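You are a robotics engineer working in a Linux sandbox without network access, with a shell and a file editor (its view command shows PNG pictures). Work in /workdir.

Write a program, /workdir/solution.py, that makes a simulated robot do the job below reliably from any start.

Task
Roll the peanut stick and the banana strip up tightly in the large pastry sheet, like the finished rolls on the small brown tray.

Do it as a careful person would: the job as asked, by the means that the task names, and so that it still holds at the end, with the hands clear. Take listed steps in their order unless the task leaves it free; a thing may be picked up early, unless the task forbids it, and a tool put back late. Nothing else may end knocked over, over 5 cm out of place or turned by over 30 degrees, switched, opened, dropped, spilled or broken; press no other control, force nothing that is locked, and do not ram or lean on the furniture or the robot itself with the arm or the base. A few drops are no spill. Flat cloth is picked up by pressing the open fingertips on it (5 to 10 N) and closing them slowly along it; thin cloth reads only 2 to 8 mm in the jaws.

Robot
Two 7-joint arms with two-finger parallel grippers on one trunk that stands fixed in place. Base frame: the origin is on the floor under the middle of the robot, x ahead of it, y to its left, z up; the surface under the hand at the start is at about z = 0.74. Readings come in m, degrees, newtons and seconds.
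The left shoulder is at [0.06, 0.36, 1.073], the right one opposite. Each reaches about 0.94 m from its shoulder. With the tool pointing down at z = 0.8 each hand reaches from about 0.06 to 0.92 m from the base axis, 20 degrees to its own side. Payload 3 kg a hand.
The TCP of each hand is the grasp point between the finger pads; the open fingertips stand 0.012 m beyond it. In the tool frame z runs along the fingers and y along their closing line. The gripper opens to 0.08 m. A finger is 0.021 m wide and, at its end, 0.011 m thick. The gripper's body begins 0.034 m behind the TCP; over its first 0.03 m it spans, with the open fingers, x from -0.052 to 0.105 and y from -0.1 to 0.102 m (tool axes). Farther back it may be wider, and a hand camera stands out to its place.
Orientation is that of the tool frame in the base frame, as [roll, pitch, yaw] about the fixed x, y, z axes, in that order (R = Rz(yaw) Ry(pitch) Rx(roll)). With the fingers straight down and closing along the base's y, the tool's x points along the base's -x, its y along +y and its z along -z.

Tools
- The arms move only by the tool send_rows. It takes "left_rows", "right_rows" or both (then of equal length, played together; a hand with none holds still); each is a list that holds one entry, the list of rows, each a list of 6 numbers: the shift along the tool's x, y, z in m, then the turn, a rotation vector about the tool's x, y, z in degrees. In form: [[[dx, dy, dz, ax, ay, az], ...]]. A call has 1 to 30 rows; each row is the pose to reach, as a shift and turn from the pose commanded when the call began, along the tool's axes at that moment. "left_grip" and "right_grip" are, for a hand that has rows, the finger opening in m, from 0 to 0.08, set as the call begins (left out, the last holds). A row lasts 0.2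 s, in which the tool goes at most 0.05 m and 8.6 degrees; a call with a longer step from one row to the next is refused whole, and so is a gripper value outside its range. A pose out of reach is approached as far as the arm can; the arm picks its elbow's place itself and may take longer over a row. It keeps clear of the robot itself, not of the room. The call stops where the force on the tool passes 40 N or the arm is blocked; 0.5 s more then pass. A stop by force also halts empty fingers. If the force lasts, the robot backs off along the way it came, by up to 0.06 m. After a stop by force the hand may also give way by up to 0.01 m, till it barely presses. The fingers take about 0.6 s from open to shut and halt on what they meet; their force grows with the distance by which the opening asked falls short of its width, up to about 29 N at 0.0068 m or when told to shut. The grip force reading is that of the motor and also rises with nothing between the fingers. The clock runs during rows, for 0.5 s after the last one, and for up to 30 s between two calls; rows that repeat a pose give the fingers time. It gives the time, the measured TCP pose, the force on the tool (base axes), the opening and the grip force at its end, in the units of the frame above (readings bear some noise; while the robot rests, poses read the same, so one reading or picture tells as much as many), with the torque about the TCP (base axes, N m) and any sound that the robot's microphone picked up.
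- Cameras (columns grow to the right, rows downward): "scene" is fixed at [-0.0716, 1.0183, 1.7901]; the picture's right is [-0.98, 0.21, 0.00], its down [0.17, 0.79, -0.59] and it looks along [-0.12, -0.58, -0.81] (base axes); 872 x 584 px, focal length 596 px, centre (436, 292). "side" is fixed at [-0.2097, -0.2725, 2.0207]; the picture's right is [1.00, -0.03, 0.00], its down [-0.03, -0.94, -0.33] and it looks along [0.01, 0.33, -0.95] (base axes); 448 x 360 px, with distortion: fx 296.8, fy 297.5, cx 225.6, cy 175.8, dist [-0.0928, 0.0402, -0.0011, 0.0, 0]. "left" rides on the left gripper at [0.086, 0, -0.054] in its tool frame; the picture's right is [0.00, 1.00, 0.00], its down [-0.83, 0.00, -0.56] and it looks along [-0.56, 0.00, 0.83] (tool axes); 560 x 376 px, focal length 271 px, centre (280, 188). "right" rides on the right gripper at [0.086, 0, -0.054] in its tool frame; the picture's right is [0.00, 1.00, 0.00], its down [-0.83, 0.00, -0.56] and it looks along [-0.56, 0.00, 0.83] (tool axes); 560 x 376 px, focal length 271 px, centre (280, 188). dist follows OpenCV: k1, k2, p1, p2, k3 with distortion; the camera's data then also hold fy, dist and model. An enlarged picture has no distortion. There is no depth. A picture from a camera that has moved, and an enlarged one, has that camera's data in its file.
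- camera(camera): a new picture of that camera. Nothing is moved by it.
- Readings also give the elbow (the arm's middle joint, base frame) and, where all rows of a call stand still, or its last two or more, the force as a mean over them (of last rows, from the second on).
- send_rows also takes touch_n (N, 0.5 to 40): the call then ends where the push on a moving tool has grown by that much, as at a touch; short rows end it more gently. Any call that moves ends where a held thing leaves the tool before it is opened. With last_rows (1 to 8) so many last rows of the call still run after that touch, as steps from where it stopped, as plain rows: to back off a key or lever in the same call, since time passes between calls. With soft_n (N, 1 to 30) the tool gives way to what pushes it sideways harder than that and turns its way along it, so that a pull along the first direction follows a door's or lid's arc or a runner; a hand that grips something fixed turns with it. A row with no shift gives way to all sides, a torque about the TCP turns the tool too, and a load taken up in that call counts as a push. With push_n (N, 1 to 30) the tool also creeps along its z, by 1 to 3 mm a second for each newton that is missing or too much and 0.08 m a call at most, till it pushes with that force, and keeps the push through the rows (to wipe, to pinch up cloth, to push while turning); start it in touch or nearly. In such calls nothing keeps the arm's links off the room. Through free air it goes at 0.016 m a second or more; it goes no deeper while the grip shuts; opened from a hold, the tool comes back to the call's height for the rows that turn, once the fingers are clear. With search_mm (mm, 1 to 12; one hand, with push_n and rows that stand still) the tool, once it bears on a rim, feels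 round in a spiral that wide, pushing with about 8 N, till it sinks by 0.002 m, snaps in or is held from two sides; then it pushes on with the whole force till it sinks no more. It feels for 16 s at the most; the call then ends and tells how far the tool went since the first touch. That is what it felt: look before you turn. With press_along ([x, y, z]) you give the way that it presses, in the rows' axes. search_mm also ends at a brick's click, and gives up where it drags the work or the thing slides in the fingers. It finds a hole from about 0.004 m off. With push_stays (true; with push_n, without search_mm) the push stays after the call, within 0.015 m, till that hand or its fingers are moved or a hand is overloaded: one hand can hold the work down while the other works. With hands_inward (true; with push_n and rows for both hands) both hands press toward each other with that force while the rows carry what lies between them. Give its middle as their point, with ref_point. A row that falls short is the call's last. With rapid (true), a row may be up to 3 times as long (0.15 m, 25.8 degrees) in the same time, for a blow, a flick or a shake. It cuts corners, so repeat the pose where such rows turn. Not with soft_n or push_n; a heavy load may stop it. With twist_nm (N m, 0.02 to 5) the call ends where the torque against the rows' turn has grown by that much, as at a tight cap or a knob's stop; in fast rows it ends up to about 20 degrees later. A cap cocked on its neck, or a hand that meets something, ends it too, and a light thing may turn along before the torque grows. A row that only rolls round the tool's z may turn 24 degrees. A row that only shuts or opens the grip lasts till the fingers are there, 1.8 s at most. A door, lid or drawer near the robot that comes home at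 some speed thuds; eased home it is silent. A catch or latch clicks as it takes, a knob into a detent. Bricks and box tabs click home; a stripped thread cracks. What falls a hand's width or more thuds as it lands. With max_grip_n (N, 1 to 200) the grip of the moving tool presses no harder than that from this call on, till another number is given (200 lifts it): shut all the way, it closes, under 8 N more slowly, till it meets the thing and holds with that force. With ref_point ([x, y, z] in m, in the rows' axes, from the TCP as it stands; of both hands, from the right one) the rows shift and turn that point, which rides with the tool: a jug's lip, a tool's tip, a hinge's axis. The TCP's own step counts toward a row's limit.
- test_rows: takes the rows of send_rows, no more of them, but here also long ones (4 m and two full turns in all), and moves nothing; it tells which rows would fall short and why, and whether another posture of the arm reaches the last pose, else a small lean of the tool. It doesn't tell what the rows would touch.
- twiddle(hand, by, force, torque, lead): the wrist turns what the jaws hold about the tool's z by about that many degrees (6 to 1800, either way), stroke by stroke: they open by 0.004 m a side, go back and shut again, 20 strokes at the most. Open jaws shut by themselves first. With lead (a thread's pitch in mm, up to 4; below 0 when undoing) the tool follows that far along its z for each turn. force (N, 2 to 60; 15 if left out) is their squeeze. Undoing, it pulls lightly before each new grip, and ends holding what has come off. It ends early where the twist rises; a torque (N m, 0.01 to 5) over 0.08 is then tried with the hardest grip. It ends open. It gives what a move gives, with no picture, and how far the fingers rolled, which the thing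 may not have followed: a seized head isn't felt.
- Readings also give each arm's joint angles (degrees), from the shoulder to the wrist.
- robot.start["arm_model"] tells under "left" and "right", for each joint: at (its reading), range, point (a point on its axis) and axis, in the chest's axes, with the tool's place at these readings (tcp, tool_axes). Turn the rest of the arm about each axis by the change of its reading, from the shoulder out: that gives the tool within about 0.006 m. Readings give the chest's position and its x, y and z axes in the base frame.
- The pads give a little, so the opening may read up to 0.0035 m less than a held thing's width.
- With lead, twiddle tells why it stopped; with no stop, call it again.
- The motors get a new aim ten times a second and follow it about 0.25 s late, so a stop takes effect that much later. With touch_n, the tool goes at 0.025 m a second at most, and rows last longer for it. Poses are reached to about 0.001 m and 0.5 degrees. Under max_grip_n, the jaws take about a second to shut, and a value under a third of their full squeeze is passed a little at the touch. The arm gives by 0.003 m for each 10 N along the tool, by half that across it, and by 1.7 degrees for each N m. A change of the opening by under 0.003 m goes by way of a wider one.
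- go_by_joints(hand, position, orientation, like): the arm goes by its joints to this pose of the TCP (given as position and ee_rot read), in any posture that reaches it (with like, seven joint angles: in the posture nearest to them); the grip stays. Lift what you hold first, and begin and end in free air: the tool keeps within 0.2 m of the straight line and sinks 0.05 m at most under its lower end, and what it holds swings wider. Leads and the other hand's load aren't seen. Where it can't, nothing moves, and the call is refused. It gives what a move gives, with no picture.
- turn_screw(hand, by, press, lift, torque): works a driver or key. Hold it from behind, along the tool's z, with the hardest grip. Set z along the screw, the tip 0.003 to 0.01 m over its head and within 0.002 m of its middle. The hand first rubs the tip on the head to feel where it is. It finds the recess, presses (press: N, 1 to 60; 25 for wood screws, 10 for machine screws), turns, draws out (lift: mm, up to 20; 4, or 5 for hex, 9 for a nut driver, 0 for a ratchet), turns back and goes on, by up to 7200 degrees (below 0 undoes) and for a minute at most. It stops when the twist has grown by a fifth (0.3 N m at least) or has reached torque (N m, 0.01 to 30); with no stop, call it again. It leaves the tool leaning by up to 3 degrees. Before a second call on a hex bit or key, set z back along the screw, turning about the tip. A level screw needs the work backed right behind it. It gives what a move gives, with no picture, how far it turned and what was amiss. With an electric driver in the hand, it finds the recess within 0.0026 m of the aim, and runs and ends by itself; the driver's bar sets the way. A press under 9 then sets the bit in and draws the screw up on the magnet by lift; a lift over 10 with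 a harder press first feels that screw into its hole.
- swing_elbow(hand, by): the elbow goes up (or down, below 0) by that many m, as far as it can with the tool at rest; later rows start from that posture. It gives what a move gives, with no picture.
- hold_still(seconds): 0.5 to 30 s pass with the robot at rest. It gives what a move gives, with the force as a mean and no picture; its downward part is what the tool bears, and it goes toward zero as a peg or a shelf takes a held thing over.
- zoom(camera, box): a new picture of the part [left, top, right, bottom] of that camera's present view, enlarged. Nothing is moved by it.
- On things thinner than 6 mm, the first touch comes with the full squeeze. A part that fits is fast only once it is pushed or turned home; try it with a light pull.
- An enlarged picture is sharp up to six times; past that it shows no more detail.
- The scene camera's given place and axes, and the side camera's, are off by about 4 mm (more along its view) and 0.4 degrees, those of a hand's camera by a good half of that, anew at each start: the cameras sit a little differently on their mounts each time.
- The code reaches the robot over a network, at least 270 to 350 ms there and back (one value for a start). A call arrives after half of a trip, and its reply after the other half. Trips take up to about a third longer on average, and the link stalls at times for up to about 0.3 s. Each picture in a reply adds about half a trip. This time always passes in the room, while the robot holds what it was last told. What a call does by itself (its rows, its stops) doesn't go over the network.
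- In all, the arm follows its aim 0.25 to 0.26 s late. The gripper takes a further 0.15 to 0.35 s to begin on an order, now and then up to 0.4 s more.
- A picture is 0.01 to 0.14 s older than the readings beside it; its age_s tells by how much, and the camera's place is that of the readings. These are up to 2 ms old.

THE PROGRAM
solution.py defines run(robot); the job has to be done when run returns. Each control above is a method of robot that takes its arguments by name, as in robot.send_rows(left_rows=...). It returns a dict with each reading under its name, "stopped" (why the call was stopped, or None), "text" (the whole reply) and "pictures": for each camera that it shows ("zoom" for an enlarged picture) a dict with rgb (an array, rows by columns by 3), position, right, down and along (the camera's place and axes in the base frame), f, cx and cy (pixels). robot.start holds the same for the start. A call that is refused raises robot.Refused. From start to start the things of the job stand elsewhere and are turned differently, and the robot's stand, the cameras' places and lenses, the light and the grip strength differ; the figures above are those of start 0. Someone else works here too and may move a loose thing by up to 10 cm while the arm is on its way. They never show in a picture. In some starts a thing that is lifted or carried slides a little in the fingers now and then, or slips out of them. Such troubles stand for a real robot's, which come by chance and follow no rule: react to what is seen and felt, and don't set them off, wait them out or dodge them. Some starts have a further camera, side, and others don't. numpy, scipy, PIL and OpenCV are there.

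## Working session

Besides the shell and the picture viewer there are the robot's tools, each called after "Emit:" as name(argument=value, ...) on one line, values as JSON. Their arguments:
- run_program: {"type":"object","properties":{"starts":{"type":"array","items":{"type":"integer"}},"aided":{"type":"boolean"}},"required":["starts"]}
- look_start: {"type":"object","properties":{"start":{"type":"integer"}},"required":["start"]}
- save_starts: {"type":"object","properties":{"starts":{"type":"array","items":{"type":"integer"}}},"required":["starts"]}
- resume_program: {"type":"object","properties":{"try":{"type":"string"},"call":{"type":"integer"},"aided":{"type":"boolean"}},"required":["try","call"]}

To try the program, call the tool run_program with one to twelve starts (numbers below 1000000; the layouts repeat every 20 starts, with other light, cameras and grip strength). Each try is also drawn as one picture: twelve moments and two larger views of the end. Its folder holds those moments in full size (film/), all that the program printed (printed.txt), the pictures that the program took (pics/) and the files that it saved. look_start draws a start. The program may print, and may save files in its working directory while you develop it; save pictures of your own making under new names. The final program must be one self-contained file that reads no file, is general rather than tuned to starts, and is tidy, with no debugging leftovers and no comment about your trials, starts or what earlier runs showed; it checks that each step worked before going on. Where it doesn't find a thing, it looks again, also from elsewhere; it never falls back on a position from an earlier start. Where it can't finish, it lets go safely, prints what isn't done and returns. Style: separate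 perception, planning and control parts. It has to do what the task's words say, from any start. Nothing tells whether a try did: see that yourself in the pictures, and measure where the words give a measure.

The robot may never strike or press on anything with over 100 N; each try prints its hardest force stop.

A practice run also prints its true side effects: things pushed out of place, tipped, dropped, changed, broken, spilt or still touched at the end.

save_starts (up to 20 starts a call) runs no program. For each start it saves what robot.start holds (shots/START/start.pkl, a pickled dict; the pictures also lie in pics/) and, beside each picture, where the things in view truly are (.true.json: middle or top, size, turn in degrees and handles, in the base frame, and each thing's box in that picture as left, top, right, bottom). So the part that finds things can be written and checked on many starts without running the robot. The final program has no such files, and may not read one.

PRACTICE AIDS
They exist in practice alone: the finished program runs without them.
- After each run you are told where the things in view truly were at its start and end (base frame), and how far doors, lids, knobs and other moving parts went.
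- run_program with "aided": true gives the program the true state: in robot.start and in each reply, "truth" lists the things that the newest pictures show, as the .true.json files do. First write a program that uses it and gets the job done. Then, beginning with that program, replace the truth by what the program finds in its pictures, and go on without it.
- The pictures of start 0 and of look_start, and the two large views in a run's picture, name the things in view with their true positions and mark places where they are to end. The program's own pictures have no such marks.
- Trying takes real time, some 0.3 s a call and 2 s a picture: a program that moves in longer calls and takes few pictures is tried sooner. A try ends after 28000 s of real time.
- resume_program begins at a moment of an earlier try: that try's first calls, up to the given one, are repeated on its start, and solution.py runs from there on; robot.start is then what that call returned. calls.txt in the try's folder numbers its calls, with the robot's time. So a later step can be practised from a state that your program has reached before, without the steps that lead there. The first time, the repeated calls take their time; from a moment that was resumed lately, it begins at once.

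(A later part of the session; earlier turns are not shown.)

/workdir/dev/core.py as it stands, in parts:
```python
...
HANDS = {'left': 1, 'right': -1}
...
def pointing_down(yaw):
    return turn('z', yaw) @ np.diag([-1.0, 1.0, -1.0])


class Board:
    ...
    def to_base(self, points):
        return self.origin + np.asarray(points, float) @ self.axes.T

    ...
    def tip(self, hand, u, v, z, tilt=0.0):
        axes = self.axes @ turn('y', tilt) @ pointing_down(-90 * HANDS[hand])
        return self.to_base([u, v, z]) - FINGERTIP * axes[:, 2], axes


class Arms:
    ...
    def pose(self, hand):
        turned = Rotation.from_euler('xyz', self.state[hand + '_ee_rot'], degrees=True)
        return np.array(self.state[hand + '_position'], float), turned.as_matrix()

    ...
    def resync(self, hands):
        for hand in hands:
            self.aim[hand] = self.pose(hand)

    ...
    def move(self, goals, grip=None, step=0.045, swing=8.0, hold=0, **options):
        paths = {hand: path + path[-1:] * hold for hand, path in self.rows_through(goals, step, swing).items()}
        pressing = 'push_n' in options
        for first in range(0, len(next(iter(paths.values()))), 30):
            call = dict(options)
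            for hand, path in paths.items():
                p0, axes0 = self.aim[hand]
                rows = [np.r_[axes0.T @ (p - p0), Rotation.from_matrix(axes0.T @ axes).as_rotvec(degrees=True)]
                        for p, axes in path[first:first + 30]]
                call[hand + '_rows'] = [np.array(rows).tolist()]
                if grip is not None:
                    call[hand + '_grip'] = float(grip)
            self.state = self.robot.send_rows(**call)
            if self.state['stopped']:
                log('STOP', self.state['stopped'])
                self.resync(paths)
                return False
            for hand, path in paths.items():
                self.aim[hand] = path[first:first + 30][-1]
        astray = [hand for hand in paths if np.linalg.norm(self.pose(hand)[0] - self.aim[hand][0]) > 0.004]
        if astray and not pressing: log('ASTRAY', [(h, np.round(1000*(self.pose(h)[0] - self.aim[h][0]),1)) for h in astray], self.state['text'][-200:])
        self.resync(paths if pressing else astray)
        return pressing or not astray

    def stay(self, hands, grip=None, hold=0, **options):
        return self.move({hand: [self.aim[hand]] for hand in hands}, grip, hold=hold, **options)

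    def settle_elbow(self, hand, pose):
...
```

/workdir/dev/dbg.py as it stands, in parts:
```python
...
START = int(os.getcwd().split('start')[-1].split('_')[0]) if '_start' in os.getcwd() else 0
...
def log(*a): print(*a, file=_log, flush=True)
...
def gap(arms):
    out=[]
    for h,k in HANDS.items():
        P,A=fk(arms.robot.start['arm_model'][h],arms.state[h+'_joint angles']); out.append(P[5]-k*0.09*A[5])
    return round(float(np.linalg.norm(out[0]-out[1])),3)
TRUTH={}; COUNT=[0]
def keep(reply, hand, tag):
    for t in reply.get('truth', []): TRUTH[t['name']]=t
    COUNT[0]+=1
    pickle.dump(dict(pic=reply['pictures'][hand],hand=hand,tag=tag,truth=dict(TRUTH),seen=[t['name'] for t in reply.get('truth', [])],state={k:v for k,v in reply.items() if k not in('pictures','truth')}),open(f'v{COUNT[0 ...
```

Emit:
run_program(starts=[210,211,212,213,214,215,216,217,218,219], aided=true)

```text
start 210: the program ran to its end; ended at 41 s after 23 calls; force stops 0; side effects: none; picture: runs/019_start210/film.png
truly, at the start (base frame, m): large pastry sheet middle [0.479, -0.05, 0.755]; peanut stick middle [0.4, 0.232, 0.748], turned -69.0 degrees; banana strip middle [0.694, 0.234, 0.748], turned 42.0 degrees; filling dish middle [0.535, 0.21, 0.745], turned -90.0 degrees; blue pastry board middle [0.526, -0.041, 0.748], turned -86.0 degrees; finished pastry roll middle [0.766, -0.048, 0.754], turned -89.0 degrees; small brown tray middle [0.797, -0.05, 0.751], turned -92.0 degrees; finished pastry roll middle [0.824, -0.051, 0.754], turned -96.0 degrees
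truly, at the end (base frame, m): large pastry sheet middle [0.479, -0.05, 0.755]; peanut stick middle [0.4, 0.232, 0.748], turned -69.0 degrees; banana strip middle [0.694, 0.234, 0.748], turned 42.0 degrees; blue pastry board middle [0.526, -0.041, 0.748], turned -86.0 degrees; finished pastry roll middle [0.766, -0.048, 0.754], turned -89.0 degrees; small brown tray middle [0.797, -0.05, 0.751], turned -92.0 degrees; finished pastry roll middle [0.824, -0.051, 0.754], turned -96.0 degrees; filling dish middle [0.535, 0.21, 0.745], turned -90.0 degrees

start 211: the program ran to its end; ended at 42 s after 23 calls; force stops 0; side effects: none; picture: runs/019_start211/film.png
truly, at the start (base frame, m): large pastry sheet middle [0.329, 0.0, 0.756]; peanut stick middle [0.268, 0.223, 0.748], turned -97.0 degrees; banana strip middle [0.525, 0.34, 0.748], turned -92.0 degrees; finished pastry roll middle [0.6, 0.015, 0.754], turned -99.0 degrees; finished pastry roll middle [0.657, 0.003, 0.754], turned -106.0 degrees; small brown tray middle [0.63, 0.009, 0.751], turned -102.0 degrees; filling dish middle [0.385, 0.26, 0.745], turned -90.0 degrees; blue pastry board middle [0.363, 0.007, 0.748], turned -90.0 degrees
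truly, at the end (base frame, m): large pastry sheet middle [0.329, 0.0, 0.756]; peanut stick middle [0.268, 0.223, 0.748], turned -97.0 degrees; banana strip middle [0.525, 0.34, 0.748], turned -92.0 degrees; blue pastry board middle [0.363, 0.007, 0.748], turned -90.0 degrees; finished pastry roll middle [0.6, 0.015, 0.754], turned -99.0 degrees; small brown tray middle [0.63, 0.009, 0.751], turned -102.0 degrees; finished pastry roll middle [0.657, 0.003, 0.754], turned -106.0 degrees; filling dish middle [0.385, 0.26, 0.745], turned -90.0 degrees

start 212: the program ran to its end; ended at 44 s after 23 calls; force stops 0; side effects: none; picture: runs/019_start212/film.png
truly, at the start (base frame, m): large pastry sheet middle [0.329, 0.0, 0.756]; peanut stick middle [0.328, 0.275, 0.752], turned -88.0 degrees; banana strip middle [0.413, 0.26, 0.752], turned -90.0 degrees; finished pastry roll middle [0.598, 0.059, 0.754], turned -86.0 degrees; filling dish middle [0.385, 0.26, 0.745], turned -90.0 degrees; small brown tray middle [0.628, 0.059, 0.751], turned -89.0 degrees; finished pastry roll middle [0.656, 0.06, 0.754], turned -93.0 degrees; blue pastry board middle [0.345, 0.007, 0.748], turned -92.0 degrees
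truly, at the end (base frame, m): large pastry sheet middle [0.329, 0.0, 0.756]; peanut stick middle [0.328, 0.275, 0.752], turned -88.0 degrees; banana strip middle [0.413, 0.26, 0.752], turned -90.0 degrees; blue pastry board middle [0.345, 0.007, 0.748], turned -92.0 degrees; finished pastry roll middle [0.598, 0.059, 0.754], turned -86.0 degrees; filling dish middle [0.385, 0.26, 0.745], turned -90.0 degrees; small brown tray middle [0.628, 0.059, 0.751], turned -89.0 degrees; finished pastry roll middle [0.656, 0.06, 0.754], turned -93.0 degrees

start 213: the program ran to its end; ended at 39 s after 23 calls; force stops 0; side effects: none; picture: runs/019_start213/film.png
truly, at the start (base frame, m): large pastry sheet middle [0.379, 0.05, 0.756]; peanut stick middle [0.552, 0.379, 0.748], turned 101.0 degrees; banana strip middle [0.465, 0.29, 0.752], turned -105.0 degrees; blue pastry board middle [0.39, 0.053, 0.748], turned -84.0 degrees; finished pastry roll middle [0.658, 0.096, 0.754], turned -115.0 degrees; small brown tray middle [0.685, 0.081, 0.751], turned -118.0 degrees; finished pastry roll middle [0.709, 0.068, 0.754], turned -122.0 degrees; filling dish middle [0.435, 0.31, 0.745], turned -90.0 degrees
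truly, at the end (base frame, m): large pastry sheet middle [0.379, 0.05, 0.756]; peanut stick middle [0.552, 0.379, 0.748], turned 101.0 degrees; banana strip middle [0.465, 0.29, 0.752], turned -105.0 degrees; blue pastry board middle [0.39, 0.053, 0.748], turned -84.0 degrees; finished pastry roll middle [0.658, 0.096, 0.754], turned -115.0 degrees; filling dish middle [0.435, 0.31, 0.745], turned -90.0 degrees; small brown tray middle [0.685, 0.081, 0.751], turned -118.0 degrees; finished pastry roll middle [0.709, 0.068, 0.754], turned -122.0 degrees

start 214: the program ran to its end; ended at 39 s after 23 calls; force stops 0; side effects: none; picture: runs/019_start214/film.png
truly, at the start (base frame, m): large pastry sheet middle [0.479, -0.05, 0.756]; peanut stick middle [0.505, 0.243, 0.752], turned -73.0 degrees; banana strip middle [0.558, 0.259, 0.752], turned -73.0 degrees; filling dish middle [0.532, 0.251, 0.745], turned -73.0 degrees; blue pastry board middle [0.5, -0.045, 0.748], turned -93.0 degrees; finished pastry roll middle [0.769, 0.032, 0.754], turned -80.0 degrees; small brown tray middle [0.8, 0.036, 0.751], turned -83.0 degrees; finished pastry roll middle [0.827, 0.04, 0.754], turned -87.0 degrees
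truly, at the end (base frame, m): large pastry sheet middle [0.479, -0.05, 0.756]; peanut stick middle [0.505, 0.243, 0.752], turned -73.0 degrees; banana strip middle [0.558, 0.259, 0.752], turned -73.0 degrees; blue pastry board middle [0.5, -0.045, 0.748], turned -93.0 degrees; finished pastry roll middle [0.769, 0.032, 0.754], turned -80.0 degrees; small brown tray middle [0.8, 0.036, 0.751], turned -83.0 degrees; finished pastry roll middle [0.827, 0.04, 0.754], turned -87.0 degrees; filling dish middle [0.532, 0.251, 0.745], turned -73.0 degrees

start 215: the program ran to its end; ended at 38 s after 23 calls; force stops 0; side effects: none; picture: runs/019_start215/film.png
truly, at the start (base frame, m): large pastry sheet middle [0.479, -0.05, 0.756]; peanut stick middle [0.417, 0.29, 0.748], turned 62.0 degrees; banana strip middle [0.563, 0.21, 0.752], turned -90.0 degrees; filling dish middle [0.535, 0.21, 0.745], turned -90.0 degrees; finished pastry roll middle [0.767, 0.005, 0.754], turned -75.0 degrees; blue pastry board middle [0.483, -0.054, 0.748], turned -88.0 degrees; small brown tray middle [0.797, 0.012, 0.751], turned -78.0 degrees; finished pastry roll middle [0.824, 0.017, 0.754], turned -82.0 degrees
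truly, at the end (base frame, m): large pastry sheet middle [0.479, -0.05, 0.756]; peanut stick middle [0.417, 0.29, 0.748], turned 62.0 degrees; banana strip middle [0.563, 0.21, 0.752], turned -90.0 degrees; blue pastry board middle [0.483, -0.054, 0.748], turned -88.0 degrees; finished pastry roll middle [0.767, 0.005, 0.754], turned -75.0 degrees; small brown tray middle [0.797, 0.012, 0.751], turned -78.0 degrees; filling dish middle [0.535, 0.21, 0.745], turned -90.0 degrees; finished pastry roll middle [0.824, 0.017, 0.754], turned -82.0 degrees

start 216: the program ran to its end; ended at 42 s after 23 calls; force stops 0; side effects: none; picture: runs/019_start216/film.png
truly, at the start (base frame, m): large pastry sheet middle [0.479, -0.1, 0.756]; peanut stick middle [0.558, 0.154, 0.752], turned 61.0 degrees; banana strip middle [0.671, 0.187, 0.748], turned 102.0 degrees; blue pastry board middle [0.496, -0.098, 0.748], turned -98.0 degrees; filling dish middle [0.535, 0.16, 0.745], turned -90.0 degrees; finished pastry roll middle [0.756, -0.02, 0.754], turned -95.0 degrees; small brown tray middle [0.786, -0.024, 0.751], turned -98.0 degrees; finished pastry roll middle [0.813, -0.028, 0.754], turned -102.0 degrees
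truly, at the end (base frame, m): large pastry sheet middle [0.479, -0.1, 0.756]; peanut stick middle [0.558, 0.154, 0.752], turned 61.0 degrees; banana strip middle [0.671, 0.187, 0.748], turned 102.0 degrees; blue pastry board middle [0.496, -0.098, 0.748], turned -98.0 degrees; finished pastry roll middle [0.756, -0.02, 0.754], turned -95.0 degrees; small brown tray middle [0.786, -0.024, 0.751], turned -98.0 degrees; finished pastry roll middle [0.813, -0.028, 0.754], turned -102.0 degrees; filling dish middle [0.535, 0.16, 0.745], turned -90.0 degrees

start 217: the program ran to its end; ended at 39 s after 23 calls; force stops 0; side effects: none; picture: runs/019_start217/film.png
truly, at the start (base frame, m): large pastry sheet middle [0.429, -0.1, 0.756]; peanut stick middle [0.45, 0.173, 0.752], turned -104.0 degrees; banana strip middle [0.528, 0.141, 0.752], turned -104.0 degrees; finished pastry roll middle [0.705, 0.003, 0.754], turned -85.0 degrees; blue pastry board middle [0.447, -0.106, 0.748], turned -89.0 degrees; small brown tray middle [0.735, 0.004, 0.751], turned -88.0 degrees; finished pastry roll middle [0.763, 0.005, 0.754], turned -92.0 degrees; filling dish middle [0.477, 0.167, 0.745], turned -104.0 degrees
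truly, at the end (base frame, m): large pastry sheet middle [0.429, -0.1, 0.756]; peanut stick middle [0.45, 0.173, 0.752], turned -104.0 degrees; banana strip middle [0.528, 0.141, 0.752], turned -104.0 degrees; blue pastry board middle [0.447, -0.106, 0.748], turned -89.0 degrees; finished pastry roll middle [0.705, 0.003, 0.754], turned -85.0 degrees; small brown tray middle [0.735, 0.004, 0.751], turned -88.0 degrees; finished pastry roll middle [0.763, 0.005, 0.754], turned -92.0 degrees; filling dish middle [0.477, 0.167, 0.745], turned -104.0 degrees

start 218: the program ran to its end; ended at 41 s after 23 calls; force stops 0; side effects: none; picture: runs/019_start218/film.png
truly, at the start (base frame, m): large pastry sheet middle [0.479, -0.1, 0.756]; peanut stick middle [0.517, 0.149, 0.752], turned 88.0 degrees; banana strip middle [0.563, 0.16, 0.752], turned -90.0 degrees; blue pastry board middle [0.511, -0.104, 0.748], turned -80.0 degrees; filling dish middle [0.535, 0.16, 0.745], turned -90.0 degrees; finished pastry roll middle [0.764, -0.055, 0.754], turned -90.0 degrees; small brown tray middle [0.794, -0.056, 0.751], turned -93.0 degrees; finished pastry roll middle [0.822, -0.057, 0.754], turned -97.0 degrees
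truly, at the end (base frame, m): large pastry sheet middle [0.479, -0.1, 0.756]; peanut stick middle [0.517, 0.149, 0.752], turned 88.0 degrees; banana strip middle [0.563, 0.16, 0.752], turned -90.0 degrees; blue pastry board middle [0.511, -0.104, 0.748], turned -80.0 degrees; finished pastry roll middle [0.764, -0.055, 0.754], turned -90.0 degrees; small brown tray middle [0.794, -0.056, 0.751], turned -93.0 degrees; filling dish middle [0.535, 0.16, 0.745], turned -90.0 degrees; finished pastry roll middle [0.822, -0.057, 0.754], turned -97.0 degrees

start 219: the program ran to its end; ended at 38 s after 23 calls; force stops 0; side effects: none; picture: runs/019_start219/film.png
truly, at the start (base frame, m): large pastry sheet middle [0.479, -0.05, 0.756]; peanut stick middle [0.407, 0.268, 0.748], turned -74.0 degrees; banana strip middle [0.563, 0.21, 0.752], turned -90.0 degrees; blue pastry board middle [0.473, -0.04, 0.748], turned -90.0 degrees; filling dish middle [0.535, 0.21, 0.745], turned -90.0 degrees; finished pastry roll middle [0.761, -0.04, 0.754], turned -59.0 degrees; small brown tray middle [0.788, -0.026, 0.751], turned -62.0 degrees; finished pastry roll middle [0.812, -0.014, 0.754], turned -66.0 degrees
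truly, at the end (base frame, m): large pastry sheet middle [0.479, -0.05, 0.756]; peanut stick middle [0.407, 0.268, 0.748], turned -74.0 degrees; banana strip middle [0.563, 0.21, 0.752], turned -90.0 degrees; blue pastry board middle [0.473, -0.04, 0.748], turned -90.0 degrees; finished pastry roll middle [0.761, -0.04, 0.754], turned -59.0 degrees; filling dish middle [0.535, 0.21, 0.745], turned -90.0 degrees; small brown tray middle [0.788, -0.026, 0.751], turned -62.0 degrees; finished pastry roll middle [0.812, -0.014, 0.754], turned -66.0 degrees
```

```bash
cd /workdir; for d in runs/018_* runs/019_*; do echo $d $(grep -o 'gap [0-9.]*' $d/log.txt | cut -c5- | tr '\n' ' '); grep -E 'STOP|ASTRAY|REFUSED' $d/log.txt | cut -c1-300; done; cat runs/019_start211/log.txt runs/018_start6/log.txt
```

```text
runs/018_start0 0.57 0.318 0.265 0.157 0.384 0.16 0.597 0.527 0.525 0.344 0.269 0.162
runs/018_start1 0.569 0.328 0.274 0.159 0.373 0.124 0.535 0.485 0.556 0.274 0.224 0.128
runs/018_start2 0.568 0.325 0.276 0.16 0.351 0.168 0.563 0.542 0.558 0.336 0.29 0.177
runs/018_start3 0.569 0.32 0.266 0.151 0.365 0.162 0.577 0.54 0.511 0.331 0.272 0.159
runs/018_start4 0.569 0.315 0.259 0.153 0.381 0.159 0.587 0.548 0.478 0.321 0.255 0.141
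ASTRAY [('right', array([-3.1, -2.4, -1.2]))]  tool's z of: [240.0, -80.0]
ASTRAY [('right', array([ 3.4,  2. , -1.8]))] z of: [170.0, -250.0]
ASTRAY [('left', array([1.2, 0.3, 4.2]))] 6, -0.6485, 1.1745]
ASTRAY [('left', array([-1. , -1.6, -5.4]))] 7, -0.6486, 1.1737]
ASTRAY [('left', array([2. , 1.9, 3.8]))]  the tool's z of: [180.0, -90.0]
runs/018_start5 0.569 0.314 0.259 0.147 0.375 0.155 0.584 0.527 0.538 0.334 0.263 0.147
runs/018_start6 0.568 0.318 0.256 0.139 0.341 0.154 0.58 0.525 0.532 0.307 0.258 0.141
ASTRAY [('right', array([ 3.9, -0.3,  1. ]))] he tool's z of: [160.0, -130.0]
ASTRAY [('left', array([-1. , -3.8,  1. ]))] he tool's z of: [120.0, -190.0]
ASTRAY [('left', array([ 1.1,  4.7, -5.5]))] elbow: [0.0533, -0.6733, 1.1611]
runs/018_start7 0.569 0.313 0.254 0.138 0.353 0.148 0.578 0.506 0.525 0.318 0.254 0.139
runs/018_start8 0.568 0.317 0.261 0.146 0.363 0.156 0.584 0.507 0.51 0.323 0.26 0.147
ASTRAY [('left', array([ 1. , -0.3,  6.1]))] s z of: [230.0, -200.0]
ASTRAY [('left', array([-2.4, -0.6, -4.9]))] : [120.0, -250.0]
ASTRAY [('left', array([3.5, 2.6, 0.1]))] , -0.6618, 1.1619]
ASTRAY [('left', array([-5.1, -1. , -4.3]))] t_elbow: [0.1561, -0.6564, 1.1591]
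ASTRAY [('left', array([ 5. , -2. ,  4.3]))]  [170.0, -120.0]
runs/018_start9 0.569 0.329 0.285 0.178 0.386 0.179 0.564 0.483 0.494 0.212 0.139 0.128
ASTRAY [('left', array([49.8, 30.5, 84.6]))] _elbow: [0.0472, -0.5279, 1.3523]
ASTRAY [('left', array([-2.5, -2. ,  3.5]))] 81, -0.528, 1.3537]
ASTRAY [('right', array([ 0.7, -2.4, -3.5]))] 's z of: [140.0, -220.0]
ASTRAY [('left', array([-14.5,  16.7,  22.7]))] 's z of: [130.0, 0.0]
runs/019_start210 0.569 0.311 0.249 0.132 0.347 0.146 0.573 0.538 0.563 0.314 0.254 0.135
ASTRAY [('right', array([-2.6, -3.6, -0.9]))] he tool's z of: [180.0, -60.0]
runs/019_start211 0.566 0.322 0.281 0.178 0.389 0.177 0.568 0.435 0.441 0.216 0.145 0.129
ASTRAY [('left', array([33.7, 49.2, 65.2]))] lbow: [0.0685, -0.5292, 1.3519]
ASTRAY [('left', array([-210.1,  -63.9,   61.5]))] 685, -0.5292, 1.3519]
ASTRAY [('left', array([-12.1,  10.2,  18.3]))]  z of: [130.0, -10.0]
runs/019_start212 0.569 0.328 0.284 0.18 0.387 0.181 0.554 0.437 0.452 0.236 0.188 0.131
ASTRAY [('right', array([  7.5,  21.6, -10.9]))]  about the tool's z of: [170.0, -260.0]
ASTRAY [('left', array([-16. ,  18.9,  25.4]))] tool's z of: [130.0, -10.0]
runs/019_start213 0.566 0.317 0.264 0.155 0.383 0.156 0.595 0.6 0.512 0.342 0.262 0.153
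ASTRAY [('left', array([ 3.9, -1.2, -2.9]))] .1926, -0.6428, 1.1745]
ASTRAY [('left', array([-5. , -1. , -1.2]))] -0.6395, 1.1742]
runs/019_start214 0.567 0.317 0.259 0.145 0.36 0.156 0.59 0.54 0.559 0.32 0.261 0.148
ASTRAY [('left', array([ 2.9, -3.8, -1.6]))] , -0.6633, 1.16]
ASTRAY [('left', array([-2.1,  2.4,  2.4]))] z of: [170.0, -120.0]
runs/019_start215 0.568 0.32 0.266 0.151 0.367 0.158 0.579 0.577 0.524 0.313 0.255 0.139
runs/019_start216 0.567 0.322 0.263 0.152 0.354 0.159 0.591 0.523 0.571 0.312 0.259 0.146
ASTRAY [('left', array([-0.5,  0. ,  4.2]))] ght_elbow: [0.0827, -0.6715, 1.1658]
ASTRAY [('left', array([-0. , -0.6, -7. ]))] , -0.6715, 1.1658]
ASTRAY [('left', array([-1.2, -1.7,  3.9]))]  -130.0]
runs/019_start217 0.569 0.326 0.281 0.169 0.381 0.138 0.532 0.509 0.492 0.286 0.24 0.135
runs/019_start218 0.569 0.321 0.262 0.144 0.335 0.155 0.559 0.524 0.525 0.308 0.257 0.15
ASTRAY [('left', array([-2.7,  4. ,  1.1]))]  -0.6609, 1.1539]
ASTRAY [('left', array([ 3.2, -6.1, -1.9]))] t the tool's z of: [200.0, -200.0]
ASTRAY [('left', array([0.2, 2.2, 4.8]))] ool's z of: [190.0, -120.0]
runs/019_start219 0.568 0.319 0.263 0.152 0.368 0.161 0.583 0.551 0.533 0.33 0.268 0.156
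[8] search gap 0.566 [0.01 0.36 1.39] [ 0.22 -0.64  1.13] [  0. -23.   0. 146.  -0.  57. -90.] [-73.  85. 116. 136. -68. 104. -23.]
[11] cal gap 0.322 [-0.07  0.33  1.37] [ 0.22 -0.61  1.22] [  6. -34.  33. 162.  23.  50.  -0.] [-72.  69. 112. 156. -61.  80.  66.]
[15] survey gap 0.281 [0.16 0.32 1.38] [ 0.31 -0.56  1.15] [  4.   6.  29. 148.  -6.  27. -53.] [-53.  75.  87. 139. -82.  77.  -6.]
[18] far tilt gap 0.178 [0.27 0.31 1.32] [ 0.36 -0.5   1.1 ] [  5.  28.  27. 126.  -6.  41. -54.] [-39.  81.  78. 119. -73.  79. -14.]
[21] near tilt gap 0.389 [0.13 0.27 1.38] [ 0.35 -0.47  1.18] [ 54.   6.  -3. 160. -88.  15.  48.] [ -36.   68.   80.  160. -109.   78.   38.]
[23] over2 gap 0.177 [0.24 0.3  1.34] [ 0.35 -0.51  1.1 ] [  5.  23.  31. 135.   4.  46. -58.] [-42.  82.  78. 128. -65.  79. -11.]
[27] sticks gap 0.568 [-0.09  0.31  1.36] [ 0.07 -0.53  1.35] [-12. -44.  11. 165.   9.  58. -99.] [-113.   36.  118.  170.  -52.   41.  -36.]
ASTRAY [('left', array([33.7, 49.2, 65.2]))] lbow: [0.0685, -0.5292, 1.3519]
left joints allow a turn about the tool's z of: [80.0, -240.0]
chest position: [-0.0, 0.0, 1.073]
chest axes: [[1.0, 0.0, -0.0001], [0.0, 1.0, 0.0], [0.0001, 0.0, 1.0]]
[30] peanut stick gap 0.435 [-0.14  0.11  1.03] [ 0.07 -0.53  1.35] [ -37.  -99.   85.  174.   86.   99. -125.] [-113.   36.  118.  170.  -52.   41.  -36.]
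ASTRAY [('left', array([-210.1,  -63.9,   61.5]))] 685, -0.5292, 1.3519]
left joints allow a turn about the tool's z of: [80.0, 0.0]
chest position: [0.0001, -0.0001, 1.073]
chest axes: [[1.0, 0.0, -0.0002], [0.0, 1.0, 0.0001], [0.0002, -0.0001, 1.0]]
[32] banana strip gap 0.441 [-0.12  0.09  1.05] [ 0.07 -0.53  1.35] [ -41.  -96.   85.  172.   86.   97. -127.] [-113.   36.  118.  170.  -52.   41.  -36.]
[34] put gap 0.216 [-0.08  0.06  1.12] [ 0.07 -0.53  1.35] [-50. -81.  95. 133.  86.  80. -93.] [-113.   36.  118.  170.  -52.   41.  -36.]
[37] survey gap 0.145 [-0.04  0.05  1.13] [ 0.2  -0.37  1.37] [ -57.  -79.   91.  141.   84.   81. -108.] [-35.  17.  66. 145. -30.  32. -34.]
ASTRAY [('left', array([-12.1,  10.2,  18.3]))]  z of: [130.0, -10.0]
right joints allow a turn about the tool's z of: [0.0, -190.0]
chest position: [-0.0001, 0.0, 1.073]
chest axes: [[1.0, 0.0001, 0.0001], [-0.0001, 1.0, 0.0], [-0.0001, 0.0, 1.0]]
[42] far tilt gap 0.129 [0.19 0.22 1.34] [ 0.34 -0.44  1.22] [-121.  -21.  155.  132.   24.   40.  -75.] [-31.  56.  65. 122. -52.  59. -24.]
[9] search gap 0.568 [0.01 0.37 1.39] [ 0.22 -0.64  1.13] [  3. -23.  -3. 146.  -1.  57. -89.] [-73.  86. 116. 136. -68. 104. -23.]
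[12] cal gap 0.318 [0.18 0.29 1.37] [ 0.14 -0.66  1.17] [ 17.  12.  24. 119.  -6.  51.  16.] [-89.  76. 106. 145. -70.  88.  46.]
[16] survey gap 0.256 [0.3  0.26 1.26] [ 0.25 -0.62  1.11] [ 14.  40.  27.  96. -23.  50. -47.] [-70.  83.  88. 128. -86.  84. -25.]
ASTRAY [('right', array([ 3.9, -0.3,  1. ]))] he tool's z of: [160.0, -130.0]
right joints allow a turn about the tool's z of: [150.0, -170.0]
chest position: [0.0001, 0.0001, 1.073]
chest axes: [[1.0, 0.0, 0.0], [0.0, 1.0, 0.0], [0.0, 0.0, 1.0]]
[19] far tilt gap 0.139 [0.34 0.2  1.13] [ 0.32 -0.56  1.1 ] [ 23.  67.  27.  54. -18.  76. -54.] [-52.  82.  78. 105. -72.  84. -32.]
[22] near tilt gap 0.341 [0.21 0.21 1.32] [ 0.22 -0.63  1.17] [ 43.  26.   5. 129. -59.  17.   5.] [ -74.   69.   78.  162. -116.   69.   12.]
[25] over2 gap 0.154 [0.34 0.23 1.18] [ 0.3  -0.58  1.11] [ 19.  58.  30.  75. -12.  74. -52.] [-57.  80.  78. 117. -64.  86. -28.]
ASTRAY [('left', array([-1. , -3.8,  1. ]))] he tool's z of: [120.0, -190.0]
right joints allow a turn about the tool's z of: [160.0, -170.0]
chest position: [0.0001, 0.0001, 1.073]
chest axes: [[1.0, 0.0, 0.0], [0.0, 1.0, 0.0], [0.0, 0.0, 1.0]]
[28] sticks gap 0.58 [0.14 0.33 1.39] [ 0.05 -0.67  1.16] [-13.   0.  31. 126.   0.  54. -80.] [-106.   74.   93.  150.  -79.   78.  -40.]
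ASTRAY [('left', array([ 1.1,  4.7, -5.5]))] elbow: [0.0533, -0.6733, 1.1611]
left joints allow a turn about the tool's z of: [220.0, -150.0]
chest position: [0.0001, 0.0001, 1.073]
chest axes: [[1.0, 0.0, 0.0], [0.0, 1.0, 0.0], [0.0, 0.0, 1.0]]
[31] peanut stick gap 0.525 [0.2  0.3  1.36] [ 0.05 -0.67  1.16] [  5.  14.  30. 149. -21.  20. -20.] [-106.   74.   93.  150.  -79.   78.  -40.]
[34] banana strip gap 0.532 [0.28 0.34 1.32] [ 0.05 -0.67  1.16] [ -4.  28.  30. 124. -25.  34. -46.] [-106.   74.   93.  150.  -79.   78.  -40.]
[37] put gap 0.307 [0.3  0.21 1.23] [ 0.06 -0.67  1.17] [ 23.  48.  30.  86. -28.  53. -36.] [-106.   74.   93.  150.  -79.   78.  -40.]
[39] survey gap 0.258 [0.31 0.27 1.26] [ 0.25 -0.61  1.15] [ 12.  42.  31.  95. -26.  50. -45.] [-69.  74.  85. 128. -80.  76. -25.]
[41] far tilt gap 0.141 [0.34 0.2  1.12] [ 0.32 -0.56  1.11] [ 22.  68.  29.  52. -20.  78. -54.] [-52.  81.  77. 106. -71.  83. -32.]
```

```bash
cd /workdir; python3 - <<'E'
import re
s=open('dev/core.py').read()
old=s[s.index("        astray = [hand for hand in paths"):s.index("    def stay(")]
new='''        if pressing:
            self.resync(paths)
            return True
        if self.astray(paths):
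            self.state = self.robot.hold_still(seconds=0.5)
        astray = self.astray(paths)
        if astray: log('ASTRAY', [(h, np.round(1000*(self.pose(h)[0] - self.aim[h][0]),1)) for h in astray], self.state['text'][:100])
        self.resync(astray)
        return not astray

    def astray(self, hands):
        return [hand for hand in hands if np.linalg.norm(self.pose(hand)[0] - self.aim[hand][0]) > 0.004]

'''
open('dev/core.py','w').write(s.replace(old,new))
E
cat > dev/c2.py <<'E'

def run(robot):
    A=Arms(robot)
    for t in robot.start['truth']: TRUTH[t['name']]=t
    def st(tag): log(f"[{A.state['t']:.0f}]",tag,'gap',gap(A),np.round(A.state['left_elbow'],2),np.round(A.state['right_elbow'],2),np.round(A.state['left_joint angles']),np.round(A.state['right_joint angles']))
    def shots(tag,hands=HANDS):
        for h in hands: keep(robot.camera(camera=h),h,tag)
    rest={h:(np.array([0.5,k*0.33,1.03]),pointing_down(-90*k)) for h,k in HANDS.items()}
    A.move({h:[rest[h]] for h in HANDS}); st('search'); shots('search')
    bd=TRUTH['blue pastry board']; B=Board(*bd['centre'][:2],0.756,bd['yaw']+90,0.22,0.28)
    A.move({h:[(B.to_base([0.0,k*0.15,0.22]),pointing_down(B.yaw-30*k))] for h,k in HANDS.items()}); st('cal'); shots('cal')
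    def spread():
        if START<400:
            for h,k in HANDS.items(): A.settle_elbow(h,B.tip(h,0.05,k*0.15,0.15))
        else:
            A.move({h:[(np.array([0.58,B.origin[1]+k*0.14,0.89]),pointing_down(-90*k))] for h,k in HANDS.items()})
            for h in HANDS:
                by=1.17-A.state[h+'_elbow'][2]
                if by<-0.02: A.state=robot.swing_elbow(hand=h,by=by)
        st('spread')
    spread()
    A.move({h:[B.tip(h,0.07,k*0.11,0.10)] for h,k in HANDS.items()}); st('survey')
    A.move({h:[B.tip(h,0.095,k*0.065,0.02)] for h,k in HANDS.items()}); st('far')
    for n in ('peanut stick','banana strip'):
        t=TRUTH[n]; c=np.array(t['centre']); h='left' if np.linalg.norm(c[:2]-[0.06,0.36])>0.33 else 'right'; o='right' if h=='left' else 'left'
        y=(t['yaw']+90+90*HANDS[h])%180-90-90*HANDS[h]
        ro=rest[o] if h=='left' else (np.array([0.5,0.55,1.03]),pointing_down(-90))
        A.move({o:[ro]})
        A.move({h:[(c+[0,0,0.08],pointing_down(y))]},grip=0.03); st(n+h); shots(n[:6],[h])
        A.move({h:[(c+[0,0,0.03],pointing_down(y))]})
        A.move({h:[(c+[0,0,0.06],pointing_down(y)),B.tip(h,0.03,0.0,0.05)]}); st('put')
        A.move({h:[B.tip(h,0.03,0.15*HANDS[h],0.1)]})
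    spread()
    A.move({h:[B.tip(h,0.07,k*0.11,0.10)] for h,k in HANDS.items()}); st('survey')
    A.move({h:[B.tip(h,0.115,k*0.07,0.02,15)] for h,k in HANDS.items()}); st('far tilt')
    A.move({h:[B.tip(h,0.0,k*0.07,0.03,-25)] for h,k in HANDS.items()}); st('over')
    A.move({h:[B.tip(h,-0.115,k*0.07,0.02,-20)] for h,k in HANDS.items()}); st('near tilt')
    A.move({h:[B.tip(h,0.0,k*0.07,0.03,25)] for h,k in HANDS.items()}); st('over2')
E
cat dev/core.py dev/dbg.py dev/c2.py > solution.py; python3 -c "import solution"
```

```text
(no output)
```

Emit:
run_program(starts=[301,306,309,310,311,312,401,406,409,410,411,412], aided=true)

```text
start 301: the program ran to its end; ended at 49 s after 29 calls; force stops 0; side effects: none; picture: runs/020_start301/film.png
truly, at the start (base frame, m): large pastry sheet middle [0.429, -0.15, 0.756]; peanut stick middle [0.457, 0.11, 0.752], turned -90.0 degrees; banana strip middle [0.57, 0.19, 0.748], turned -95.0 degrees; blue pastry board middle [0.47, -0.147, 0.748], turned -96.0 degrees; filling dish middle [0.485, 0.11, 0.745], turned -90.0 degrees; finished pastry roll middle [0.716, -0.062, 0.754], turned -91.0 degrees; small brown tray middle [0.746, -0.064, 0.751], turned -94.0 degrees; finished pastry roll middle [0.774, -0.066, 0.754], turned -98.0 degrees
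truly, at the end (base frame, m): large pastry sheet middle [0.429, -0.15, 0.756]; peanut stick middle [0.457, 0.11, 0.752], turned -90.0 degrees; banana strip middle [0.57, 0.19, 0.748], turned -95.0 degrees; blue pastry board middle [0.47, -0.147, 0.748], turned -96.0 degrees; filling dish middle [0.485, 0.11, 0.745], turned -90.0 degrees; finished pastry roll middle [0.716, -0.062, 0.754], turned -91.0 degrees; small brown tray middle [0.746, -0.064, 0.751], turned -94.0 degrees; finished pastry roll middle [0.774, -0.066, 0.754], turned -98.0 degrees

start 306: the program ran to its end; ended at 52 s after 29 calls; force stops 0; side effects: none; picture: runs/020_start306/film.png
truly, at the start (base frame, m): large pastry sheet middle [0.479, -0.15, 0.756]; peanut stick middle [0.402, 0.085, 0.748], turned -73.0 degrees; banana strip middle [0.563, 0.11, 0.752], turned -90.0 degrees; blue pastry board middle [0.512, -0.153, 0.748], turned -98.0 degrees; filling dish middle [0.535, 0.11, 0.745], turned -90.0 degrees; finished pastry roll middle [0.751, 0.022, 0.754], turned -81.0 degrees; small brown tray middle [0.781, 0.026, 0.751], turned -84.0 degrees
truly, at the end (base frame, m): large pastry sheet middle [0.479, -0.15, 0.756]; peanut stick middle [0.402, 0.085, 0.748], turned -73.0 degrees; banana strip middle [0.563, 0.11, 0.752], turned -90.0 degrees; blue pastry board middle [0.512, -0.153, 0.748], turned -98.0 degrees; filling dish middle [0.535, 0.11, 0.745], turned -90.0 degrees; finished pastry roll middle [0.751, 0.022, 0.754], turned -81.0 degrees; small brown tray middle [0.781, 0.026, 0.751], turned -84.0 degrees; finished pastry roll middle [0.808, 0.029, 0.754], turned -88.0 degrees

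start 309: the program ran to its end; ended at 62 s after 29 calls; force stops 0; side effects: none; picture: runs/020_start309/film.png
truly, at the start (base frame, m): large pastry sheet middle [0.329, 0.0, 0.756]; peanut stick middle [0.259, 0.286, 0.748], turned 156.0 degrees; banana strip middle [0.385, 0.3, 0.752], turned 147.0 degrees; finished pastry roll middle [0.61, 0.082, 0.754], turned -80.0 degrees; blue pastry board middle [0.362, -0.003, 0.748], turned -91.0 degrees; small brown tray middle [0.641, 0.086, 0.751], turned -83.0 degrees; finished pastry roll middle [0.668, 0.09, 0.754], turned -87.0 degrees; filling dish middle [0.387, 0.291, 0.745], turned -84.0 degrees
truly, at the end (base frame, m): large pastry sheet middle [0.329, 0.0, 0.756]; peanut stick middle [0.259, 0.286, 0.748], turned 156.0 degrees; banana strip middle [0.385, 0.3, 0.752], turned 147.0 degrees; blue pastry board middle [0.362, -0.003, 0.748], turned -91.0 degrees; filling dish middle [0.387, 0.291, 0.745], turned -84.0 degrees; finished pastry roll middle [0.61, 0.082, 0.754], turned -80.0 degrees; small brown tray middle [0.641, 0.086, 0.751], turned -83.0 degrees; finished pastry roll middle [0.668, 0.09, 0.754], turned -87.0 degrees

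start 310: the program ran to its end; ended at 60 s after 38 calls; force stops 0; side effects: none; picture: runs/020_start310/film.png
truly, at the start (base frame, m): large pastry sheet middle [0.479, -0.05, 0.755]; peanut stick middle [0.4, 0.232, 0.748], turned -69.0 degrees; banana strip middle [0.694, 0.234, 0.748], turned 42.0 degrees; filling dish middle [0.535, 0.21, 0.745], turned -90.0 degrees; blue pastry board middle [0.526, -0.041, 0.748], turned -86.0 degrees
truly, at the end (base frame, m): large pastry sheet middle [0.479, -0.05, 0.755]; peanut stick middle [0.4, 0.232, 0.748], turned -69.0 degrees; banana strip middle [0.694, 0.234, 0.748], turned 42.0 degrees; blue pastry board middle [0.526, -0.041, 0.748], turned -86.0 degrees; filling dish middle [0.535, 0.21, 0.745], turned -90.0 degrees; finished pastry roll middle [0.767, -0.048, 0.754], turned -89.0 degrees; small brown tray middle [0.797, -0.049, 0.751], turned -92.0 degrees; finished pastry roll middle [0.825, -0.05, 0.754], turned -96.0 degrees

start 311: the program ran to its end; ended at 59 s after 32 calls; force stops 0; side effects: none; picture: runs/020_start311/film.png
truly, at the start (base frame, m): large pastry sheet middle [0.329, 0.0, 0.756]; peanut stick middle [0.268, 0.223, 0.748], turned -97.0 degrees; banana strip middle [0.525, 0.34, 0.748], turned -92.0 degrees; finished pastry roll middle [0.6, 0.015, 0.754], turned -99.0 degrees; small brown tray middle [0.63, 0.009, 0.751], turned -102.0 degrees; finished pastry roll middle [0.657, 0.003, 0.754], turned -106.0 degrees; blue pastry board middle [0.363, 0.007, 0.748], turned -90.0 degrees; filling dish middle [0.385, 0.26, 0.745], turned -90.0 degrees
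truly, at the end (base frame, m): large pastry sheet middle [0.329, 0.0, 0.756]; peanut stick middle [0.268, 0.223, 0.748], turned -97.0 degrees; banana strip middle [0.525, 0.34, 0.748], turned -92.0 degrees; blue pastry board middle [0.363, 0.007, 0.748], turned -90.0 degrees; filling dish middle [0.385, 0.26, 0.745], turned -90.0 degrees; finished pastry roll middle [0.6, 0.015, 0.754], turned -99.0 degrees; small brown tray middle [0.63, 0.009, 0.751], turned -102.0 degrees; finished pastry roll middle [0.657, 0.003, 0.754], turned -106.0 degrees

start 312: the program ran to its end; ended at 57 s after 30 calls; force stops 0; side effects: none; picture: runs/020_start312/film.png
truly, at the start (base frame, m): large pastry sheet middle [0.329, 0.0, 0.756]; peanut stick middle [0.328, 0.275, 0.752], turned -88.0 degrees; banana strip middle [0.413, 0.26, 0.752], turned -90.0 degrees; finished pastry roll middle [0.598, 0.059, 0.754], turned -86.0 degrees; small brown tray middle [0.628, 0.059, 0.751], turned -89.0 degrees; finished pastry roll middle [0.656, 0.06, 0.754], turned -93.0 degrees; blue pastry board middle [0.345, 0.007, 0.748], turned -92.0 degrees; filling dish middle [0.385, 0.26, 0.745], turned -90.0 degrees
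truly, at the end (base frame, m): large pastry sheet middle [0.329, 0.0, 0.756]; peanut stick middle [0.328, 0.275, 0.752], turned -88.0 degrees; banana strip middle [0.413, 0.26, 0.752], turned -90.0 degrees; blue pastry board middle [0.345, 0.007, 0.748], turned -92.0 degrees; filling dish middle [0.385, 0.26, 0.745], turned -90.0 degrees; finished pastry roll middle [0.598, 0.059, 0.754], turned -86.0 degrees; small brown tray middle [0.628, 0.059, 0.751], turned -89.0 degrees; finished pastry roll middle [0.656, 0.06, 0.754], turned -93.0 degrees

start 401: the program ran to its end; ended at 50 s after 29 calls; force stops 0; side effects: none; picture: runs/020_start401/film.png
truly, at the start (base frame, m): large pastry sheet middle [0.429, -0.15, 0.756]; peanut stick middle [0.457, 0.11, 0.752], turned -90.0 degrees; banana strip middle [0.57, 0.19, 0.748], turned -95.0 degrees; filling dish middle [0.485, 0.11, 0.745], turned -90.0 degrees; finished pastry roll middle [0.716, -0.062, 0.754], turned -91.0 degrees; finished pastry roll middle [0.774, -0.066, 0.754], turned -98.0 degrees; small brown tray middle [0.746, -0.064, 0.751], turned -94.0 degrees; blue pastry board middle [0.47, -0.147, 0.748], turned -96.0 degrees
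truly, at the end (base frame, m): large pastry sheet middle [0.429, -0.15, 0.756]; peanut stick middle [0.457, 0.11, 0.752], turned -90.0 degrees; banana strip middle [0.57, 0.19, 0.748], turned -95.0 degrees; blue pastry board middle [0.47, -0.147, 0.748], turned -96.0 degrees; filling dish middle [0.485, 0.11, 0.745], turned -90.0 degrees; finished pastry roll middle [0.716, -0.062, 0.754], turned -91.0 degrees; small brown tray middle [0.746, -0.064, 0.751], turned -94.0 degrees; finished pastry roll middle [0.774, -0.066, 0.754], turned -98.0 degrees

start 406: the program ran to its end; ended at 66 s after 38 calls; force stops 0; side effects: none; picture: runs/020_start406/film.png
truly, at the start (base frame, m): large pastry sheet middle [0.479, -0.15, 0.756]; peanut stick middle [0.402, 0.085, 0.748], turned -73.0 degrees; banana strip middle [0.563, 0.11, 0.752], turned -90.0 degrees; filling dish middle [0.535, 0.11, 0.745], turned -90.0 degrees; blue pastry board middle [0.512, -0.153, 0.748], turned -98.0 degrees; finished pastry roll middle [0.751, 0.022, 0.754], turned -81.0 degrees; small brown tray middle [0.781, 0.026, 0.751], turned -84.0 degrees; finished pastry roll middle [0.808, 0.029, 0.754], turned -88.0 degrees
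truly, at the end (base frame, m): large pastry sheet middle [0.479, -0.15, 0.756]; peanut stick middle [0.402, 0.085, 0.748], turned -73.0 degrees; banana strip middle [0.563, 0.11, 0.752], turned -90.0 degrees; blue pastry board middle [0.512, -0.153, 0.748], turned -98.0 degrees; filling dish middle [0.535, 0.11, 0.745], turned -90.0 degrees; finished pastry roll middle [0.751, 0.022, 0.754], turned -81.0 degrees; small brown tray middle [0.781, 0.026, 0.751], turned -84.0 degrees; finished pastry roll middle [0.808, 0.029, 0.754], turned -88.0 degrees

start 409: the program ran to its end; ended at 63 s after 33 calls; force stops 0; side effects: none; picture: runs/020_start409/film.png
truly, at the start (base frame, m): large pastry sheet middle [0.329, 0.0, 0.756]; peanut stick middle [0.259, 0.286, 0.748], turned 156.0 degrees; banana strip middle [0.385, 0.3, 0.752], turned 147.0 degrees; finished pastry roll middle [0.61, 0.082, 0.754], turned -80.0 degrees; finished pastry roll middle [0.668, 0.09, 0.754], turned -87.0 degrees; small brown tray middle [0.641, 0.086, 0.751], turned -83.0 degrees; blue pastry board middle [0.362, -0.003, 0.748], turned -91.0 degrees; filling dish middle [0.387, 0.291, 0.745], turned -84.0 degrees
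truly, at the end (base frame, m): large pastry sheet middle [0.329, 0.0, 0.756]; peanut stick middle [0.259, 0.286, 0.748], turned 156.0 degrees; banana strip middle [0.385, 0.3, 0.752], turned 147.0 degrees; blue pastry board middle [0.362, -0.003, 0.748], turned -91.0 degrees; filling dish middle [0.387, 0.291, 0.745], turned -84.0 degrees; finished pastry roll middle [0.61, 0.082, 0.754], turned -80.0 degrees; small brown tray middle [0.641, 0.086, 0.751], turned -83.0 degrees; finished pastry roll middle [0.668, 0.09, 0.754], turned -87.0 degrees

start 410: the program ran to its end; ended at 70 s after 37 calls; force stops 0; side effects: none; picture: runs/020_start410/film.png
truly, at the start (base frame, m): large pastry sheet middle [0.479, -0.05, 0.755]; peanut stick middle [0.4, 0.232, 0.748], turned -69.0 degrees; banana strip middle [0.694, 0.234, 0.748], turned 42.0 degrees; blue pastry board middle [0.526, -0.041, 0.748], turned -86.0 degrees; filling dish middle [0.535, 0.21, 0.745], turned -90.0 degrees; finished pastry roll middle [0.766, -0.048, 0.754], turned -89.0 degrees; small brown tray middle [0.797, -0.05, 0.751], turned -92.0 degrees; finished pastry roll middle [0.824, -0.051, 0.754], turned -96.0 degrees
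truly, at the end (base frame, m): large pastry sheet middle [0.479, -0.05, 0.755]; peanut stick middle [0.4, 0.232, 0.748], turned -69.0 degrees; banana strip middle [0.694, 0.234, 0.748], turned 42.0 degrees; blue pastry board middle [0.526, -0.041, 0.748], turned -86.0 degrees; filling dish middle [0.535, 0.21, 0.745], turned -90.0 degrees; finished pastry roll middle [0.766, -0.048, 0.754], turned -89.0 degrees; small brown tray middle [0.797, -0.05, 0.751], turned -92.0 degrees; finished pastry roll middle [0.824, -0.051, 0.754], turned -96.0 degrees

start 411: the program ran to its end; ended at 56 s after 30 calls; force stops 0; side effects: none; picture: runs/020_start411/film.png
truly, at the start (base frame, m): large pastry sheet middle [0.329, 0.0, 0.756]; peanut stick middle [0.268, 0.223, 0.748], turned -97.0 degrees; banana strip middle [0.525, 0.34, 0.748], turned -92.0 degrees; finished pastry roll middle [0.657, 0.003, 0.754], turned -106.0 degrees; finished pastry roll middle [0.6, 0.015, 0.754], turned -99.0 degrees; small brown tray middle [0.63, 0.009, 0.751], turned -102.0 degrees; filling dish middle [0.385, 0.26, 0.745], turned -90.0 degrees; blue pastry board middle [0.363, 0.007, 0.748], turned -90.0 degrees
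truly, at the end (base frame, m): large pastry sheet middle [0.329, 0.0, 0.756]; peanut stick middle [0.268, 0.223, 0.748], turned -97.0 degrees; banana strip middle [0.525, 0.34, 0.748], turned -92.0 degrees; blue pastry board middle [0.363, 0.007, 0.748], turned -90.0 degrees; filling dish middle [0.385, 0.26, 0.745], turned -90.0 degrees; finished pastry roll middle [0.6, 0.015, 0.754], turned -99.0 degrees; small brown tray middle [0.63, 0.009, 0.751], turned -102.0 degrees; finished pastry roll middle [0.657, 0.003, 0.754], turned -106.0 degrees

start 412: the program ran to its end; ended at 54 s after 29 calls; force stops 0; side effects: none; picture: runs/020_start412/film.png
truly, at the start (base frame, m): large pastry sheet middle [0.329, 0.0, 0.756]; peanut stick middle [0.328, 0.275, 0.752], turned -88.0 degrees; banana strip middle [0.413, 0.26, 0.752], turned -90.0 degrees; finished pastry roll middle [0.598, 0.059, 0.754], turned -86.0 degrees; finished pastry roll middle [0.656, 0.06, 0.754], turned -93.0 degrees; small brown tray middle [0.628, 0.06, 0.751], turned -89.0 degrees; filling dish middle [0.385, 0.26, 0.745], turned -90.0 degrees; blue pastry board middle [0.345, 0.007, 0.748], turned -92.0 degrees
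truly, at the end (base frame, m): large pastry sheet middle [0.329, 0.0, 0.756]; peanut stick middle [0.328, 0.275, 0.752], turned -88.0 degrees; banana strip middle [0.413, 0.26, 0.752], turned -90.0 degrees; blue pastry board middle [0.345, 0.007, 0.748], turned -92.0 degrees; filling dish middle [0.385, 0.26, 0.745], turned -90.0 degrees; finished pastry roll middle [0.598, 0.059, 0.754], turned -86.0 degrees; small brown tray middle [0.628, 0.06, 0.751], turned -89.0 degrees; finished pastry roll middle [0.656, 0.06, 0.754], turned -93.0 degrees
```

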